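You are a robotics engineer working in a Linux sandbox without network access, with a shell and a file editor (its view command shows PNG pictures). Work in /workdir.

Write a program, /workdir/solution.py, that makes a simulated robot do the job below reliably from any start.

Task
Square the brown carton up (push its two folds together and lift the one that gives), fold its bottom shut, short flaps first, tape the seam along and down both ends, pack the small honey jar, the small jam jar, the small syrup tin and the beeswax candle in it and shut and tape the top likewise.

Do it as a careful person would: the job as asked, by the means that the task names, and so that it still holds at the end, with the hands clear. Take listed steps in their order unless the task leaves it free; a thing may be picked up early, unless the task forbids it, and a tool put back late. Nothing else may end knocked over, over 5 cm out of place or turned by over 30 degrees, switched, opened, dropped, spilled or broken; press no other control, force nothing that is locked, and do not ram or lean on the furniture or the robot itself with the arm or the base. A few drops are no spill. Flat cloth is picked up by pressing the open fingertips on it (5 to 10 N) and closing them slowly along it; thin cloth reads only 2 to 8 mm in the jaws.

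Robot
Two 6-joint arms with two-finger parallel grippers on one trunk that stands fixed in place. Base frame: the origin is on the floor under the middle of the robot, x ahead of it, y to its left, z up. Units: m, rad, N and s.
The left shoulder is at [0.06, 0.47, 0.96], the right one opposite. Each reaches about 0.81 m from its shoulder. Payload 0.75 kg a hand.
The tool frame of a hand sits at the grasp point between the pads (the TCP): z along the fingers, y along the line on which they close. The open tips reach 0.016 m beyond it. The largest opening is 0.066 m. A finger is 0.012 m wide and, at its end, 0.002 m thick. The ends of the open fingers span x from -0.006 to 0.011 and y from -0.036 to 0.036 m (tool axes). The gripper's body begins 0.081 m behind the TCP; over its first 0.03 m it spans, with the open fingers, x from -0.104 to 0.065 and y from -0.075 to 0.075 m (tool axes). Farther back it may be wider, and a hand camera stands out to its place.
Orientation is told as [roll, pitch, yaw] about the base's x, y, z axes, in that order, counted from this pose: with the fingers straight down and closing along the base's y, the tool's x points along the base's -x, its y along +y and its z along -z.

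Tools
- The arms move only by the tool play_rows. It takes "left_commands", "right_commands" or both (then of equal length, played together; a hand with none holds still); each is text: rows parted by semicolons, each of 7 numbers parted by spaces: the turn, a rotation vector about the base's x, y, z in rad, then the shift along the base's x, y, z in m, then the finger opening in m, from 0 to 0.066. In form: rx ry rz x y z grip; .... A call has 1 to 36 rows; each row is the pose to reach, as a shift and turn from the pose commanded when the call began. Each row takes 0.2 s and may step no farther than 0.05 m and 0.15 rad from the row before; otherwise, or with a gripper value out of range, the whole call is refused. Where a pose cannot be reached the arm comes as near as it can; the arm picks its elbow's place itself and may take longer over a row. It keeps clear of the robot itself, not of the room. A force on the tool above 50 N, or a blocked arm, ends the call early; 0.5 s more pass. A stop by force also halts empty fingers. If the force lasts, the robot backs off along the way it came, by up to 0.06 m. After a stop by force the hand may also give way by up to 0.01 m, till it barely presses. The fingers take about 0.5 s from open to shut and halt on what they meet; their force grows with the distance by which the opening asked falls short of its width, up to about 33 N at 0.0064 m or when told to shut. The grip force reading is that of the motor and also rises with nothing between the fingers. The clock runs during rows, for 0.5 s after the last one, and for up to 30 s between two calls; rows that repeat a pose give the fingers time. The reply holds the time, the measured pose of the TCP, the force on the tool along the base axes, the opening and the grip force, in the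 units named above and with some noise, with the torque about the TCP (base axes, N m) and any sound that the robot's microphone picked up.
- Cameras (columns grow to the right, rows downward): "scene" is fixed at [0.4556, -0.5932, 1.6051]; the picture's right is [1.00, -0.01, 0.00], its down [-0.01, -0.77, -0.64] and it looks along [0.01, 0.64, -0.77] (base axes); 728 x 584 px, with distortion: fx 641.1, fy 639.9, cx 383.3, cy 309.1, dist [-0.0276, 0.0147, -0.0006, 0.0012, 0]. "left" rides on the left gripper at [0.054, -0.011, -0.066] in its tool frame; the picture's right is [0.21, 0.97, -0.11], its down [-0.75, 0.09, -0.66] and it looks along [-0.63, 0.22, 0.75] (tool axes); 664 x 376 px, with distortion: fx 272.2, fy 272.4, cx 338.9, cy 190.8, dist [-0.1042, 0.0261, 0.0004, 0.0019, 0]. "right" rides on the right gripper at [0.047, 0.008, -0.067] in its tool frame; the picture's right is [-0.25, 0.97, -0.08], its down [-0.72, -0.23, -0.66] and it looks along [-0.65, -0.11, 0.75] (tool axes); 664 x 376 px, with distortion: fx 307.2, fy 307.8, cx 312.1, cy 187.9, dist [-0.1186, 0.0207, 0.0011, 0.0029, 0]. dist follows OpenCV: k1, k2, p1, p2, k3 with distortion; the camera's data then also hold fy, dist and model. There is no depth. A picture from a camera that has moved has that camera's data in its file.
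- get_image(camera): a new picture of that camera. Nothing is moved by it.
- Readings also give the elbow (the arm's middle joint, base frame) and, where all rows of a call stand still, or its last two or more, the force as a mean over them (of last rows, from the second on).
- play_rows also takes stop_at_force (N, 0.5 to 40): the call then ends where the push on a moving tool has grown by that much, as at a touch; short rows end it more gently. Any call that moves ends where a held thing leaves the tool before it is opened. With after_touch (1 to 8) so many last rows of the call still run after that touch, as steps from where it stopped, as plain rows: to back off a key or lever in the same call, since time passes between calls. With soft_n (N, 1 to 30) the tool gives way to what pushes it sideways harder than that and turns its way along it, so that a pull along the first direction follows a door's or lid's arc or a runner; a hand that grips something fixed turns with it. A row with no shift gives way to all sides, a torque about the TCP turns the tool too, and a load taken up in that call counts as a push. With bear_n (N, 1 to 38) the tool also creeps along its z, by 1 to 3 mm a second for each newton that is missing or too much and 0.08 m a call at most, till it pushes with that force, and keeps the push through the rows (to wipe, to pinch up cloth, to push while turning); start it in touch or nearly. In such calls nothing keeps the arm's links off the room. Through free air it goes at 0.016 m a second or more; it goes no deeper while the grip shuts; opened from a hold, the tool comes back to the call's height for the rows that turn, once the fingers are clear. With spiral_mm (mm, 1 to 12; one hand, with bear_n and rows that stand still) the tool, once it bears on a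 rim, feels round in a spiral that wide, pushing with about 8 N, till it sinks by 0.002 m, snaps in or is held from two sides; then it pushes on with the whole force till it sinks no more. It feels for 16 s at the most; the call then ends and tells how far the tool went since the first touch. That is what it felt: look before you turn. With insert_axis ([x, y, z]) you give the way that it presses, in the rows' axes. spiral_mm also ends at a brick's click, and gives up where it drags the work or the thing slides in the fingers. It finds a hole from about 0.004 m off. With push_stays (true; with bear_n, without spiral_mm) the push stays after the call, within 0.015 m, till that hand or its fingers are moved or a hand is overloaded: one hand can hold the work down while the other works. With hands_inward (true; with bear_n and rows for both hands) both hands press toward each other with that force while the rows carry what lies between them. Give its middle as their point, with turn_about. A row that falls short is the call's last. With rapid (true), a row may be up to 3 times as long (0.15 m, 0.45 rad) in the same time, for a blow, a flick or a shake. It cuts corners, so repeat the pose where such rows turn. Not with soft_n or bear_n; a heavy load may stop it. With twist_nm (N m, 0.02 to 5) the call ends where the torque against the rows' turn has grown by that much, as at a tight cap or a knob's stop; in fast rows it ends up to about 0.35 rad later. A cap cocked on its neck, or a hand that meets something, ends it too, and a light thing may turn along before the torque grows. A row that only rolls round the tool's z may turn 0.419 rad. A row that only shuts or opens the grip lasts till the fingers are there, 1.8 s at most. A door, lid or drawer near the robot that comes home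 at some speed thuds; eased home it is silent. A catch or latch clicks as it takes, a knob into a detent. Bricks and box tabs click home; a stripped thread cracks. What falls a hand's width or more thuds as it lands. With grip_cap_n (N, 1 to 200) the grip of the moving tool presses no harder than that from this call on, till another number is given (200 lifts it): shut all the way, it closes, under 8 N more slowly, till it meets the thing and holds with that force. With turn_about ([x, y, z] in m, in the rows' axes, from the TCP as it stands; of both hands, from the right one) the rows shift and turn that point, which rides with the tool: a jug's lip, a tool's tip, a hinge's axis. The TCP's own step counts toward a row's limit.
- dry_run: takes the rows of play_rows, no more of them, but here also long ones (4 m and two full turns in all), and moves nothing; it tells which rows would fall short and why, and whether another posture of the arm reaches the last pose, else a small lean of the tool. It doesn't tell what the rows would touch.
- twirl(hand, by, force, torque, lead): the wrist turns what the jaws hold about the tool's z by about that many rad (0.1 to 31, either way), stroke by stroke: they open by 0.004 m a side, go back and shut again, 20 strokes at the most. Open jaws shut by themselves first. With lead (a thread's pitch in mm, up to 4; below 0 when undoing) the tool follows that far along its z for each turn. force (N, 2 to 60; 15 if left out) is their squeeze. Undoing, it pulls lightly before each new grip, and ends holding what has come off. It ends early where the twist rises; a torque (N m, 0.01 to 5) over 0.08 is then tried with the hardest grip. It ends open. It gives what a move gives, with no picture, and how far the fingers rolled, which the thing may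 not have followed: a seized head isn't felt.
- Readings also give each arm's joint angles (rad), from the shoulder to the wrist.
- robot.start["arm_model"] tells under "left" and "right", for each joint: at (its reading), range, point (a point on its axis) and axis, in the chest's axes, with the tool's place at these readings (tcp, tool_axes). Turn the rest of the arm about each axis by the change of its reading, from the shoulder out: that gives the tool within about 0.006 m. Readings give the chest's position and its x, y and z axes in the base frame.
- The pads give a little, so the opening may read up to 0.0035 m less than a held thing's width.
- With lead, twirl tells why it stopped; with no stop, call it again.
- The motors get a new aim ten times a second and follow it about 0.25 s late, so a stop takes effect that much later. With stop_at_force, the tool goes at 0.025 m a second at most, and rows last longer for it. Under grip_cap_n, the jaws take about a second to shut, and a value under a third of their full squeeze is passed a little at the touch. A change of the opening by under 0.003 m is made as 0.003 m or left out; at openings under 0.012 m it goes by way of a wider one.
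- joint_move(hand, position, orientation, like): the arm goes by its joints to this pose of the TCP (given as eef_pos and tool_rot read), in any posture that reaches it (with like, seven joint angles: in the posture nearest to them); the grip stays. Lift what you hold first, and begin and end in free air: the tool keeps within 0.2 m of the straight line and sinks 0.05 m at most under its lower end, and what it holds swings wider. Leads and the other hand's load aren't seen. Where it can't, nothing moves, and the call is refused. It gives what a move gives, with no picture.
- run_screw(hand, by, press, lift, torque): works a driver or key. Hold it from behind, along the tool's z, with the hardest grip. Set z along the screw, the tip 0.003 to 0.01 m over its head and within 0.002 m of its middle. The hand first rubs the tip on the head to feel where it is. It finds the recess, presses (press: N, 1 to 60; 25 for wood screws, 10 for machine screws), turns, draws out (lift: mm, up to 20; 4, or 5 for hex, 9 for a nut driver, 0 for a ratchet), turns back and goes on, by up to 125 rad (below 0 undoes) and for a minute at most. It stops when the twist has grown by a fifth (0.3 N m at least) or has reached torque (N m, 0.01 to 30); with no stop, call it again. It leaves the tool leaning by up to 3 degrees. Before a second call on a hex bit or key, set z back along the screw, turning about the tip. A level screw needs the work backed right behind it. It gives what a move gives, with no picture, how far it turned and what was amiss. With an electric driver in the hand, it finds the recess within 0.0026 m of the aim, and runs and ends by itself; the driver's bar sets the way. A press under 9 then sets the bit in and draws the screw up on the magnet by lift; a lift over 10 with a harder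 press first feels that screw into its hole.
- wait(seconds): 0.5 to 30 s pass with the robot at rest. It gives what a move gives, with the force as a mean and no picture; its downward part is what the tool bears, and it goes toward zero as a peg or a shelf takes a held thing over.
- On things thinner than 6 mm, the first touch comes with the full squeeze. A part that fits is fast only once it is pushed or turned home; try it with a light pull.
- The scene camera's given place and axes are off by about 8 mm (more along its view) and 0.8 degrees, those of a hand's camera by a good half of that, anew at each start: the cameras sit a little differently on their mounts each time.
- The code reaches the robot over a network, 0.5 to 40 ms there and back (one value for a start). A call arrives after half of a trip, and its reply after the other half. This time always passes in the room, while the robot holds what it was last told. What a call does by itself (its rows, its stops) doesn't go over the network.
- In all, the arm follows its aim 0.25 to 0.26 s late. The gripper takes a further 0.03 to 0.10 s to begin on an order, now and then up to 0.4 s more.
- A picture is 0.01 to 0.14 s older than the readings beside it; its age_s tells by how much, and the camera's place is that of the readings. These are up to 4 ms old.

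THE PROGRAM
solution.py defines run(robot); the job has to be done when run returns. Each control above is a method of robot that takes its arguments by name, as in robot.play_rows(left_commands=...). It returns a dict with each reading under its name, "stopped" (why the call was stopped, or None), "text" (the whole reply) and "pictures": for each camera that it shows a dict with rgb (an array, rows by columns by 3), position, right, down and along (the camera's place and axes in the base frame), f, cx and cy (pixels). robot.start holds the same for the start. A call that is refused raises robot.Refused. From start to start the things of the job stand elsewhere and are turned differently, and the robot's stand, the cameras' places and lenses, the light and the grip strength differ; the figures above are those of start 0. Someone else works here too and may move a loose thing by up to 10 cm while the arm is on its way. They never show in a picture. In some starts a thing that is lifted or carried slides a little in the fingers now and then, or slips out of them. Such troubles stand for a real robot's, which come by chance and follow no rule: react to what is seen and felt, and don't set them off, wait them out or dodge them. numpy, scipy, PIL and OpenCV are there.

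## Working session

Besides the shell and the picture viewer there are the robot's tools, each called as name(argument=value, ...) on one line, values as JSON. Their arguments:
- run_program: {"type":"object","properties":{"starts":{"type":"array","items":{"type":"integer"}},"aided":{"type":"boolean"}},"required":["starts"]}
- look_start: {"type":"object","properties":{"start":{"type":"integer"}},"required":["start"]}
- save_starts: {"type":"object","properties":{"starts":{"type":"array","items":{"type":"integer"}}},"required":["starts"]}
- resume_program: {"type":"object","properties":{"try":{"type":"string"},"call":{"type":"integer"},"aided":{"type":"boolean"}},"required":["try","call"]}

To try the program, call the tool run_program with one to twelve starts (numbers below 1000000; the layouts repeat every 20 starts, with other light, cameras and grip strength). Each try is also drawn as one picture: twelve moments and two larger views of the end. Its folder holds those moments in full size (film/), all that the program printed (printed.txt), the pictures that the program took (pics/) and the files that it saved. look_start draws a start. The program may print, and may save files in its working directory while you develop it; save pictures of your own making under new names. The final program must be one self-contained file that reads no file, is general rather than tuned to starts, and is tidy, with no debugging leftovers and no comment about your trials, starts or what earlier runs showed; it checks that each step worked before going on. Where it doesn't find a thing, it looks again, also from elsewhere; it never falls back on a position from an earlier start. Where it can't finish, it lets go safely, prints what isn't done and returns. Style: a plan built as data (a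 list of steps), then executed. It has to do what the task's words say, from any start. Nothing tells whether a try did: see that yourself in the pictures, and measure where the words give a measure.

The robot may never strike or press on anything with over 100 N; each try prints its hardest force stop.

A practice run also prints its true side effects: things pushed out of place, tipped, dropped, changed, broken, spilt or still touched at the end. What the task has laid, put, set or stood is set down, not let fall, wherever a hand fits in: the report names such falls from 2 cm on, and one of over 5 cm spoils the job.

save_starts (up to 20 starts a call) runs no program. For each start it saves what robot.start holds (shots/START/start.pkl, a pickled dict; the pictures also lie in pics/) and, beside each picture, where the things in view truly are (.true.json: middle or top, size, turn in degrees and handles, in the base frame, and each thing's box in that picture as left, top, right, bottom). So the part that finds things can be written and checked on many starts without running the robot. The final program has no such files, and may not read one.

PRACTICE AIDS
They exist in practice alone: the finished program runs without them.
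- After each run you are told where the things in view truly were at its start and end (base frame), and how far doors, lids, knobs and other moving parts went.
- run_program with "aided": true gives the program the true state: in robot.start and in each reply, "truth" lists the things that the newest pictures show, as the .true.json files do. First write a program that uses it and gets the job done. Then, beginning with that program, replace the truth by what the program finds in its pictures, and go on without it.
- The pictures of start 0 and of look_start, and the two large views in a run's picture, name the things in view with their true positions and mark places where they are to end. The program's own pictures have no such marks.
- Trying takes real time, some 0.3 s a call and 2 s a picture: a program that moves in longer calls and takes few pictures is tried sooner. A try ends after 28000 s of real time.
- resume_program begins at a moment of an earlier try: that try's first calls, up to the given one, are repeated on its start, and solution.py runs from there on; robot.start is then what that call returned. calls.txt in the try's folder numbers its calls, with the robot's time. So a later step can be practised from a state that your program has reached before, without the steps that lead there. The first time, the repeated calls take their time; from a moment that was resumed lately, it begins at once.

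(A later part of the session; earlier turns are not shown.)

View /workdir/my/a.png

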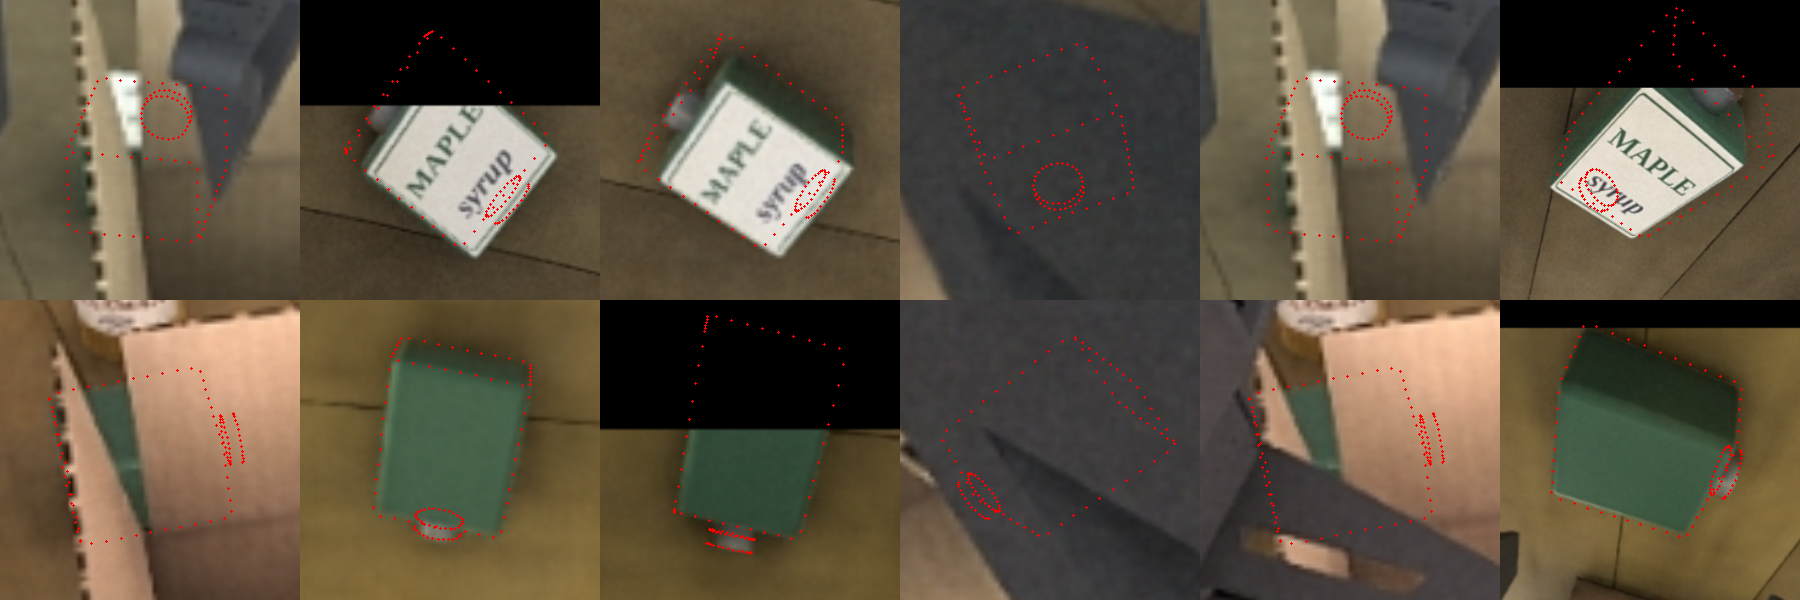

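```bash
cd /workdir/dev; ls; wc -l p*.py
```

```text
all.sh
base.py
c1.py
c2.py
c3.py
cam.py
cn
cp1.py
cp2.py
dj.py
ds.pkl
ds.py
dv.py
e.py
e1.py
ed.py
fm.py
gun.py
hv.py
hv2.py
js
lat.py
lat2.py
lat3.py
lay.pkl
lay.py
lay20.py
legs.py
lm.py
ly.py
m2
m3
m4
md.py
mj.py
mj_extra.py
mk
mkd
mkf
mkx
mock.py
mont.py
mp
mv.py
nt
old
p0_core.py
p1_sight.py
p2_flat.py
p3_things.py
p4_carton.py
p5_robot.py
p6_work.py
p7_job.py
p8_plan.py
plot.py
q.py
rp.py
sl.py
st1.py
st2.py
sv.py
t.py
t1.py
t2.py
t3.py
t4.py
t5.py
t6.py
tear.py
tk.py
tp
v.py
va.py
w.py
wl
x.py
x1.py
   307 p0_core.py
    73 p1_sight.py
   150 p2_flat.py
   369 p3_things.py
   206 p4_carton.py
    87 p5_robot.py
   342 p6_work.py
   699 p7_job.py
    52 p8_plan.py
    14 plot.py
  2299 total
```

```bash
cd /workdir/dev; cat p3_things.py
```

```text
# ---------------------------------------------------------------- loose things

def colour_classes(tones):
    redness, yellowness, light = np.moveaxis(tones, -1, 0)
    return {"red": redness - 0.5 * yellowness > 0.5,
            "yellow": (redness + yellowness + 0.6 * light.clip(0) > 0.95) & (yellowness > redness) & (redness > 0),
            "green": (redness < -0.13) & (yellowness > 0.05),
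            "white": greyness(tones) & (light > 0.15)}


def ring(radius, height, x=0.0, y=0.0, count=12):
    angles = np.arange(count) * 2 * np.pi / count
    return np.column_stack([x + radius * np.cos(angles), y + radius * np.sin(angles), np.full(count, height)])


def stroke(start, end, count=8):
    return np.linspace(start, end, count)


class Solid:
    """A box; with a radius, grown by that much round its upright edges."""

    def __init__(self, pose, half, radius=0.0):
        self.pose, self.half, self.radius = pose, np.array(half, float), radius

    def distance(self, points):
        x, y, z = np.moveaxis(np.abs((points - self.pose.p) @ self.pose.R) - self.half, -1, 0)
        return self.corner(self.corner(x, y) - self.radius, z)

    def hides(self, points, eye):
        """Whether the lines from the eye to the points pass through its box."""
        start, ways = self.pose.inv() @ eye, (points - eye) @ self.pose.R + 1e-9
        ends = np.stack([(self.half - start) / ways, (-self.half - start) / ways])
        enter, leave = ends.min(axis=0).max(axis=-1), ends.max(axis=0).min(axis=-1)
        return (0 < enter) & (enter < leave) & (leave < 1 - 0.003 / np.linalg.norm(ways, axis=-1))

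    @staticmethod
    def corner(a, b):
        return np.where((a > 0) & (b > 0), np.hypot(a, b), np.maximum(a, b))


def in_sight(points, eye, solids):
    return ~np.any([solid.hides(points, eye) for solid in solids], axis=0)


class Part:
    """An upright part of a thing: a box of size (length, width), or a cylinder of size (diameter,)."""

    def __init__(self, size, low, high, x=0.0, y=0.0, shows=True):
        self.size, self.low, self.high, self.middle, self.shows = size, low, high, vec(x, y, 0), shows
        if len(size) == 1:
            self.corners = ring(size[0] * 0.503, 0, x, y, 28)
        else:
            ends = self.middle + vec(*size, 0) / 2 * [(1, 1, 0), (-1, 1, 0), (-1, -1, 0), (1, -1, 0), (1, 1, 0)]
            self.corners = np.vstack([stroke(a, b, round(norm(b - a) / 0.006) + 1)[1:] for a, b in zip(ends, ends[1:])])

    def solid(self, frame):
        pose, height = frame @ Pose(self.middle + Z * (self.low + self.high) / 2), self.high - self.low
        if len(self.size) == 1:
            return Solid(pose, (0, 0, height / 2), self.size[0] / 2)
        return Solid(pose, vec(*self.size, height) / 2)

    def outline(self, eye):
        """Points on the edges that show from the eye, each with the ways along the edge and out from it."""
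        along = np.roll(self.corners, -1, axis=0) - self.corners
        middles = self.corners + along / 2
        along /= np.linalg.norm(along, axis=1, keepdims=True)
        out = np.cross(along, Z)
        facing = np.sum((eye - middles) * out, axis=1) > 0
        rows = [np.hstack([middles + Z * self.high, along, out])[facing | (eye[2] > self.high)],
                np.hstack([middles + Z * self.low, along, out])[facing | (eye[2] < self.low)]]
        for i in np.flatnonzero(facing != np.roll(facing, 1)):
            rows += [np.r_[self.corners[i] + Z * z, Z, out[i]] for z in np.arange(self.low + 0.004, self.high - 0.002, 0.006)]
        return np.vstack(rows)


UPRIGHT = Pose()
FINE_CELL = 0.002


class Thing:
    """Something that stands on the table. Probes (colour, weight, points) find it; its parts' edges place it exactly."""

    least_score, is_astray, may_have_fallen = 0.6, False, False
    posture, postures = UPRIGHT, ()

    def __init__(self, name, probes, parts=(), yaws=range(1), rim=None):
        self.name, self.probes, self.parts, self.yaws, self.rim = name, probes, parts, yaws, rim
        self.place = self.home = None

    @property
    def frame(self):
        return table_frame(self.place) @ self.posture

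    def solids(self):
        return [] if self.place is None else [part.solid(self.frame) for part in self.parts]


class Leaflet(Thing):
    """The leaning board; its place is the middle of its lower edge."""

    def solids(self):
        if self.place is None:
            return []
        return [Solid(self.frame @ Pose(R=spin(Y, 36)) @ Pose((0.05, 0, 0.165)), (0.05, 0.22, 0.165))]


class Item(Thing):
    """Something to pack. Its first part is its body; the rim is that of the part which shows most from above."""

    weight, vantages = 1.3, [Pose(R=spin(Y, steeper)) @ Pose(Z * -0.08) for steeper in (0, 20, 30, 10)]

    def __init__(self, name, colour, top_weight, parts, yaws=range(1), rim=0):
        probes = [(colour, 0.4, ring(0.018, 0.03)), (colour, top_weight, ring(0.014, 0.062)), (colour, -0.3, ring(0.045, 0.03))]
        super().__init__(name, probes, parts, yaws, parts[rim])
        size, self.height = parts[0].size, parts[-1].high
        self.is_round, self.least_score = len(size) == 1, 0.48 if top_weight < 0 else 0.66
        self.balls = vec(*((side * (size[0] - size[-1]) * 0.6, 0, z, size[-1] / 2)
                           for side in (-1, 1) for z in (size[-1] / 2, self.height - size[-1] / 2)))
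        self.postures = [UPRIGHT] + [Pose((-self.height / 2, 0, side / 2), spin(Y, 90) @ spin(Z, turn)) for side, turn in zip(size, (0, 90))]
        self.patch = Thing(name, [(colour, 1.0, ring(0.014, 0.03)), (colour, -1.0, ring(0.06, 0.03)),
                                  ("white", 0.8, ring(0.014, 0.03)), ("white", -0.8, ring(0.06, 0.03))])

    def grips(self):
        """Ways to hold it: the fingertips' pose in its frame, its width there, and a cost. Those for a lying one can stand it up."""
        depth = 0 if self.posture is UPRIGHT else -0.007
        grips = [(Pose(Z * (self.rim.high - 0.01), aim(turn, tilt, roll)) @ (TIP + Z * depth), self.parts[0].size[0 if turn % 180 else -1],
                  abs(tilt - 15) / 100 + roll / 1000 + 0.1 * (turn % 180 and not self.is_round))
                 for turn in range(0, 360, 15 if self.is_round else 90)
                 for tilt in (5, 15, 22, 30, 42, 54, 66) for roll in (0, 180) if tilt < 60 or not roll]
        return [grip for grip in grips if not depth or np.all(hand_balls(self.posture @ grip[0], OPEN) @ (0, 0, 1, -1) > 0.003)]


class Gun(Thing):
    """The tape gun; x runs from the handle to the nose, z is up as it lies."""

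    weight, vantages = 4.4, [Pose((tilt / 700, 0, -0.08), spin(Y, tilt)) for tilt in (28, 21, 14, 0)]
    is_round = False
    handle, roller, plate = vec(-0.05, -0.0168, 0.029), vec(0.1415, -0.0505, 0.029), vec(0.1, -0.03, 0)
    balls = vec(*((x, -0.0168, 0.029, 0.018) for x in np.linspace(-0.14, -0.04, 5)), *np.c_[ring(0.027, 0.029, 0.037, 0.0095, 6), [0.03] * 6],
                (0.105, -0.03, 0.029, 0.029), (0.1415, -0.0505, 0.015, 0.014), (0.1415, -0.0505, 0.042, 0.014))

    def __init__(self):
        super().__init__(
            "tape gun",
            [("red", 0.35, ring(0.026, 0.055, 0.037, 0.0095)), ("yellow", 0.3, ring(0.045, 0.055, 0.037, 0.0095)),
             ("red", 0.35, stroke((-0.145, -0.0168, 0.03), (-0.04, -0.0168, 0.03)))],
            [Part((0.12, 0.022), 0.013, 0.045, -0.0935, -0.0168), Part((0.106,), 0.005, 0.053, 0.037, 0.0095),
             Part((0.073,), 0.053, 0.054, 0.037, 0.0095), Part((0.075, 0.07), 0, 0.056, 0.116, -0.03, shows=False)],
            range(0, 360, 5))

    def grips(self):
        """Jaws that stand askew turn it as they shut, which is the less welcome once it has been used."""
        return [(Pose(self.handle, aim(turn, 0, 180)) @ TIP, 0.022, abs(turn) / (5 if self.home else 20)) for turn in (0, 6, -6, 11, -11)]

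    def rolling(self, y, z, lean):
        """Its frame, nose down, when the roller's axis is at (y, z) and the handle leads along y by the lean."""
        return Pose((0, y, z), spin(-X, lean) @ np.column_stack([-Z, -Y, -X])) @ Pose(-self.roller)

    def sagged(self, degrees):
        return Pose(self.handle, spin(Y, degrees)) @ Pose(-self.handle)


def make_things():
    honey = Item("honey jar", "yellow", -0.3, [Part((0.052,), 0.001, 0.054), Part((0.049,), 0.060, 0.068)], rim=1)
    jam = Item("jam jar", "red", -0.3, [Part((0.052,), 0.001, 0.048), Part((0.049,), 0.054, 0.062)], rim=1)
    tin = Item("syrup tin", "green", 0.2, [Part((0.052, 0.036), 0.001, 0.062), Part((0.02,), 0.066, 0.071)], range(0, 180, 10))
    candle = Item("candle", "yellow", 0.2, [Part((0.0448,), 0.001, 0.055)])
    leaflet = Leaflet("leaflet", [("white", 1.0, stroke((0.015, -0.2, 0.01), (0.015, 0.2, 0.01), 40)),
                                  ("white", -1.0, stroke((-0.012, -0.2, 0.0), (-0.012, 0.2, 0.0), 40)),
                                  ("white", -0.3, stroke((0.01, -0.225, 0.01), (0.01, 0.225, 0.01), 2))], yaws=range(-60, 61, 3))
    return (honey, jam, tin, candle), Gun(), leaflet


class Votes:
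    """Maps of the table that tell, for a height over it, what the views agree on there."""

    CELL = 0.003

    def __init__(self, views, level, screens=(), low=(0.14, -0.78), high=(0.92, 0.78)):
        self.views, self.screens, self.maps = views, list(screens), {}
        self.grid = lattice(*(np.arange(a, b, self.CELL) for a, b in zip(low, high)), [level])[:, :, 0]
        self.open = [in_sight(self.grid + Z * 0.045, view.pose.p, screens) for view in views]

    def layer(self, height):
        """The share of each colour, and under "edge" the way that edges run, as a complex number of twice their angle."""
        if height not in self.maps:
            sums, seen = {}, 0
            for view, is_open in zip(self.views, self.open):
                pixels = view.project((self.grid + Z * height).astype(np.float32))
                (ux, vx), (uy, vy) = (np.moveaxis(np.gradient(pixels, axis=axis), -1, 0) for axis in (0, 1))
                weight = np.sqrt(np.abs(ux * vy - uy * vx)).clip(0, 2) / 2 * view.shows(pixels) * is_open
                colours = contrasts(view.colours(pixels))
                slope = np.gradient(colours, axis=0) + 1j * np.gradient(colours, axis=1)
                found = dict(colour_classes(view.tones(pixels)),
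                             edge=np.sum(slope ** 2, axis=2) / (np.sum(np.abs(slope) ** 2, axis=2) + 0.01))
                sums = {name: sums.get(name, 0) + weight * value for name, value in found.items()}
                seen = seen + weight
            self.maps[height] = {name: np.pad(value / np.maximum(seen, 0.5 + len(self.views) / 10), 80) for name, value in sums.items()}
        return self.maps[height]

    def clear_of(self, solids, margin):
        return np.all([solid.distance(self.grid + Z * 0.03) > margin for solid in solids], axis=0)

    def gather(self, name, points, factors):
        votes, (rows, columns) = self.layer(points[0, 2])[name], self.grid.shape[:2]
        shifts = np.round(points[:, :2] / self.CELL).astype(int) + 80
        return sum(votes[i:i + rows, j:j + columns] * factor for (i, j), factor in zip(shifts, factors)).real / len(points)

    def scores(self, thing):
        """For each cell, how well the thing fits there, and at which yaw."""
        if thing not in self.maps:
            best, yaws = np.full(self.grid.shape[:2], -1.0), np.zeros(self.grid.shape[:2])
            for yaw in thing.yaws:
                turn = spin(Z, yaw).T
                score = sum(self.gather(colour, points @ turn, itertools.repeat(weight)) for colour, weight, points in thing.probes)
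                if thing.rim:
                    points, _, out = np.hsplit(thing.rim.outline(Z)[:len(thing.rim.corners)], 3)
                    score = score + self.gather("edge", points @ turn, (out @ turn @ (1, -1j, 0)) ** 2)
                yaws[score > best] = rad(yaw)
                best = np.maximum(best, score)
            self.maps[thing] = best, yaws
        return self.maps[thing]

    def search(self, thing, allowed=True):
        scores, yaws = self.scores(thing)
        scores = np.where(allowed, scores, -1)
        cell = np.unravel_index(scores.argmax(), scores.shape)
        return scores[cell], np.r_[self.grid[cell], yaws[cell]]

    def views_of(self, place):
        """The views that show the place largest."""
        views = [view for view in self.views if view.holds(view.project(place[:3] + Z * 0.03))]
        return sorted(views, key=lambda view: norm(view.pose.p - place[:3]) / view.focus[0])[:8]


def contrasts(colours):
    """Colours on a scale on which a change of hue counts for more than one of brightness."""
    roots = np.sqrt(colours)
    return roots - 0.6 * roots.mean(axis=-1, keepdims=True)


def strongest_edges(view, points, along, out, reach):
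    """For each edge point: the sharpest change of colour across it within reach, the step across, and the change."""
    pixels, normals = across(view, points, along, out)
    span = reach * view.focus[0] / np.linalg.norm(points - view.pose.p, axis=1) + 2
    offsets = np.arange(-math.ceil(span.max()) - 1, math.ceil(span.max()) + 1.1, 0.5)
    colours = contrasts(view.colours(pixels[:, None] + offsets[:, None] * normals[:, None]))
    change = np.linalg.norm(colours[:, 4:] - colours[:, :-4], axis=2)
    offsets = offsets[2:-2]
    best = (change * np.exp(-0.5 * (offsets / span[:, None]) ** 2) * (np.abs(offsets) <= span[:, None])).argmax(axis=1)
    found = pixels + offsets[best, None] * normals
    return found, normals, span, change[np.arange(len(best)), best] * view.shows(pixels) * view.shows(found)


def thing_edges(view, thing, frame, reach):
    rows = np.vstack([part.outline(frame.inv() @ view.pose.p) for part in thing.parts if part.shows])
    points, along, out = np.hsplit(rows, 3)
    found, normals, span, change = strongest_edges(view, frame @ points, along @ frame.R.T, out @ frame.R.T, reach)
    good = change > 0.5
    return points[good], found[good], (normals / (1 + span / 2)[:, None])[good]


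def refine(thing, views, place, reaches):
    """Fits the place to the thing's edges."""
    def misses():
        frame = table_frame(place) @ thing.posture
        return np.concatenate([np.sum((view.project(frame @ points, pose) - found) * weights, axis=1)
                               for view, pose, (points, found, weights) in zip(views, poses, edges)])

    poses, expected = [view.pose for view in views], place.copy()
    for reach in reaches:
        edges = [thing_edges(view, thing, table_frame(place) @ thing.posture, reach) for view in views]
        adjust([(place, expected, vec(0.02, 0.02, 0.0005, 0.5 if len(thing.yaws) > 1 else 1e-4))], misses)


def shadow(thing, frame, eye):
    """The cells round the origin on which the thing at this frame throws its shadow from the eye."""
    cells = np.zeros((81, 81), np.float32)
    for part in thing.parts:
        rays = frame @ np.vstack([part.corners + Z * part.low, part.corners + Z * part.high]) - eye
        corners = (eye - rays * eye[2] / rays[:, 2:])[:, 1::-1] / FINE_CELL + 40.5
        cv2.fillConvexPoly(cells, cv2.convexHull(corners.astype(np.int32)), 1)
    return cells


def search_postures(item, votes, allowed):
    """Tries the item standing and lying at all yaws round the best patch of its colours.

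    Returns the share of its shape that stands out from the table at best, and that place and posture.
    """
    share, spot = votes.search(item.patch, allowed); note_patch(share)
    middle, sights, best = spot[:3] + Z * 0.025, [], (0, 0, spot, UPRIGHT)
    cells = lattice(*[np.arange(-55, 56) * FINE_CELL] * 2, [0])[:, :, 0]
    for view in votes.views_of(spot):
        pixels = view.project(middle + cells)
        hues, seen = view.tones(pixels)[..., :2], view.holds(pixels) & view.shows(pixels) & in_sight(middle + cells, view.pose.p, votes.screens)
        if share > 0.25 and seen[55, 55]:
            stands_out = np.linalg.norm(hues - np.median(hues[seen], axis=0), axis=-1) > 0.13
            sights.append((view.pose.p - middle, np.float32([seen & stands_out, seen]))); note_mask(sights)
    for posture, yaw in itertools.product(item.postures, range(0, 360, 10)) if sights else ():
        frame = Pose(Z * -0.025, spin(Z, yaw)) @ posture
        filled, area = np.sum([[cv2.matchTemplate(mask, shadow(item, frame, eye), cv2.TM_CCORR) for mask in masks] for eye, masks in sights], axis=0)
        cell = np.unravel_index(np.argmax(filled - area / 2), area.shape)
        found = filled[cell] - area[cell] / 2, filled[cell] / max(area[cell], 400), np.r_[spot[:3] + cells[40:, 40:][cell], rad(yaw)], posture; note_found(found)
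        best = max(best, found, key=lambda result: result[0])
    return best[1:]


def locate(thing, votes, allowed=True):
    """Finds the thing in the votes' views; tells whether it is there."""
    score, place = votes.search(thing, allowed); note_score(thing, score)
    is_there, posture = score >= thing.least_score, UPRIGHT
    if thing.postures and (thing.may_have_fallen or not is_there):
        fit, place, posture = search_postures(thing, votes, allowed); note("postures", thing.name, "%.2f %.2f" % (score, fit), thing.postures.index(posture), place)
        is_there = fit > 0.7
    if is_there:
        thing.place, thing.posture, thing.may_have_fallen = place, posture, posture is not UPRIGHT
        if thing.parts:
            refine(thing, votes.views_of(place), place, (0.004, 0.002, 0.001))
    return is_there


def bare_table(votes, flat):
    """Where the views agree on bare table top, in the tone that it has round the flat carton, or on card."""
    rim = flat @ (ring(1, 0, count=60) * (0.2, 0.28, 0) - Y * 0.085)
    samples = np.vstack([view.tones(pixels[view.holds(pixels)]) for view in votes.views for pixels in [view.project(rim)]])
    wood = np.median(samples[~greyness(samples)], axis=0)
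    bare, seen = 0, 0
    for view in votes.views:
        pixels = view.project(votes.grid)
        tones = view.tones(pixels)
        other = np.any(list(colour_classes(tones).values()), axis=0) | greyness(tones)
        strength = tones[..., :2] @ wood[:2] / (wood[:2] @ wood[:2])
        alike = ((np.linalg.norm(tones[..., :2] - strength[..., None] * wood[:2], axis=-1) < 0.05)
                 & (strength > 0.55) & (strength < 1.35) & (np.abs(tones[..., 2] - wood[2]) < 0.55))
        alike |= cardness(tones) > 0.5
        bare = bare + (view.shows(pixels) & alike)
        seen = seen + (view.shows(pixels) & (alike | ~other))
    return (bare >= 3) & (bare > 0.6 * seen)


def best_run(values):
    """First and last index of the stretch with the greatest sum."""
    sums = np.r_[0, np.cumsum(values)]
    end = np.argmax(sums - np.minimum.accumulate(sums))
    return np.argmin(sums[:end + 1]), end - 1


def find_table(votes, flat):
    """The table as the rectangle that holds most bare top and least else, and the spots on it that are surely table."""
    bare = bare_table(votes, flat)
    gains, points = np.where(bare[::2, ::2], 1.0, -0.7).ravel(), votes.grid[::2, ::2].reshape(-1, 3) - flat.p
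    best = (0, None)
    for yaw in range(-44, 45):
        cells = np.round((points @ spin(Z, yaw))[:, :2] / 0.01).astype(int) + 150
        limits = np.array([(140, 160), (130, 160)])
        for axis in (1, 0, 1, 0):
            band = (cells[:, 1 - axis] >= limits[1 - axis, 0]) & (cells[:, 1 - axis] <= limits[1 - axis, 1])
            profile = np.bincount(cells[band, axis], gains[band])
            limits[axis] = best_run(profile - 1e-6)
        gain = profile[limits[0, 0]:limits[0, 1] + 1].sum()
        if gain > best[0]:
            middle = flat.p + spin(Z, yaw) @ vec(*(limits.mean(axis=1) - 150) * 0.01, -0.4)
            best = (gain, Solid(Pose(middle, spin(Z, yaw)), (*(np.ptp(limits, axis=1) + 1) * 0.005, 0.4)))
    sure = (cv2.blur(bare.astype(float), (31, 31)) > 0.7) & (best[1].distance(votes.grid - Z * 0.1) < -0.055)
    return best[1], votes.grid[::5, ::5][sure[::5, ::5]]
```

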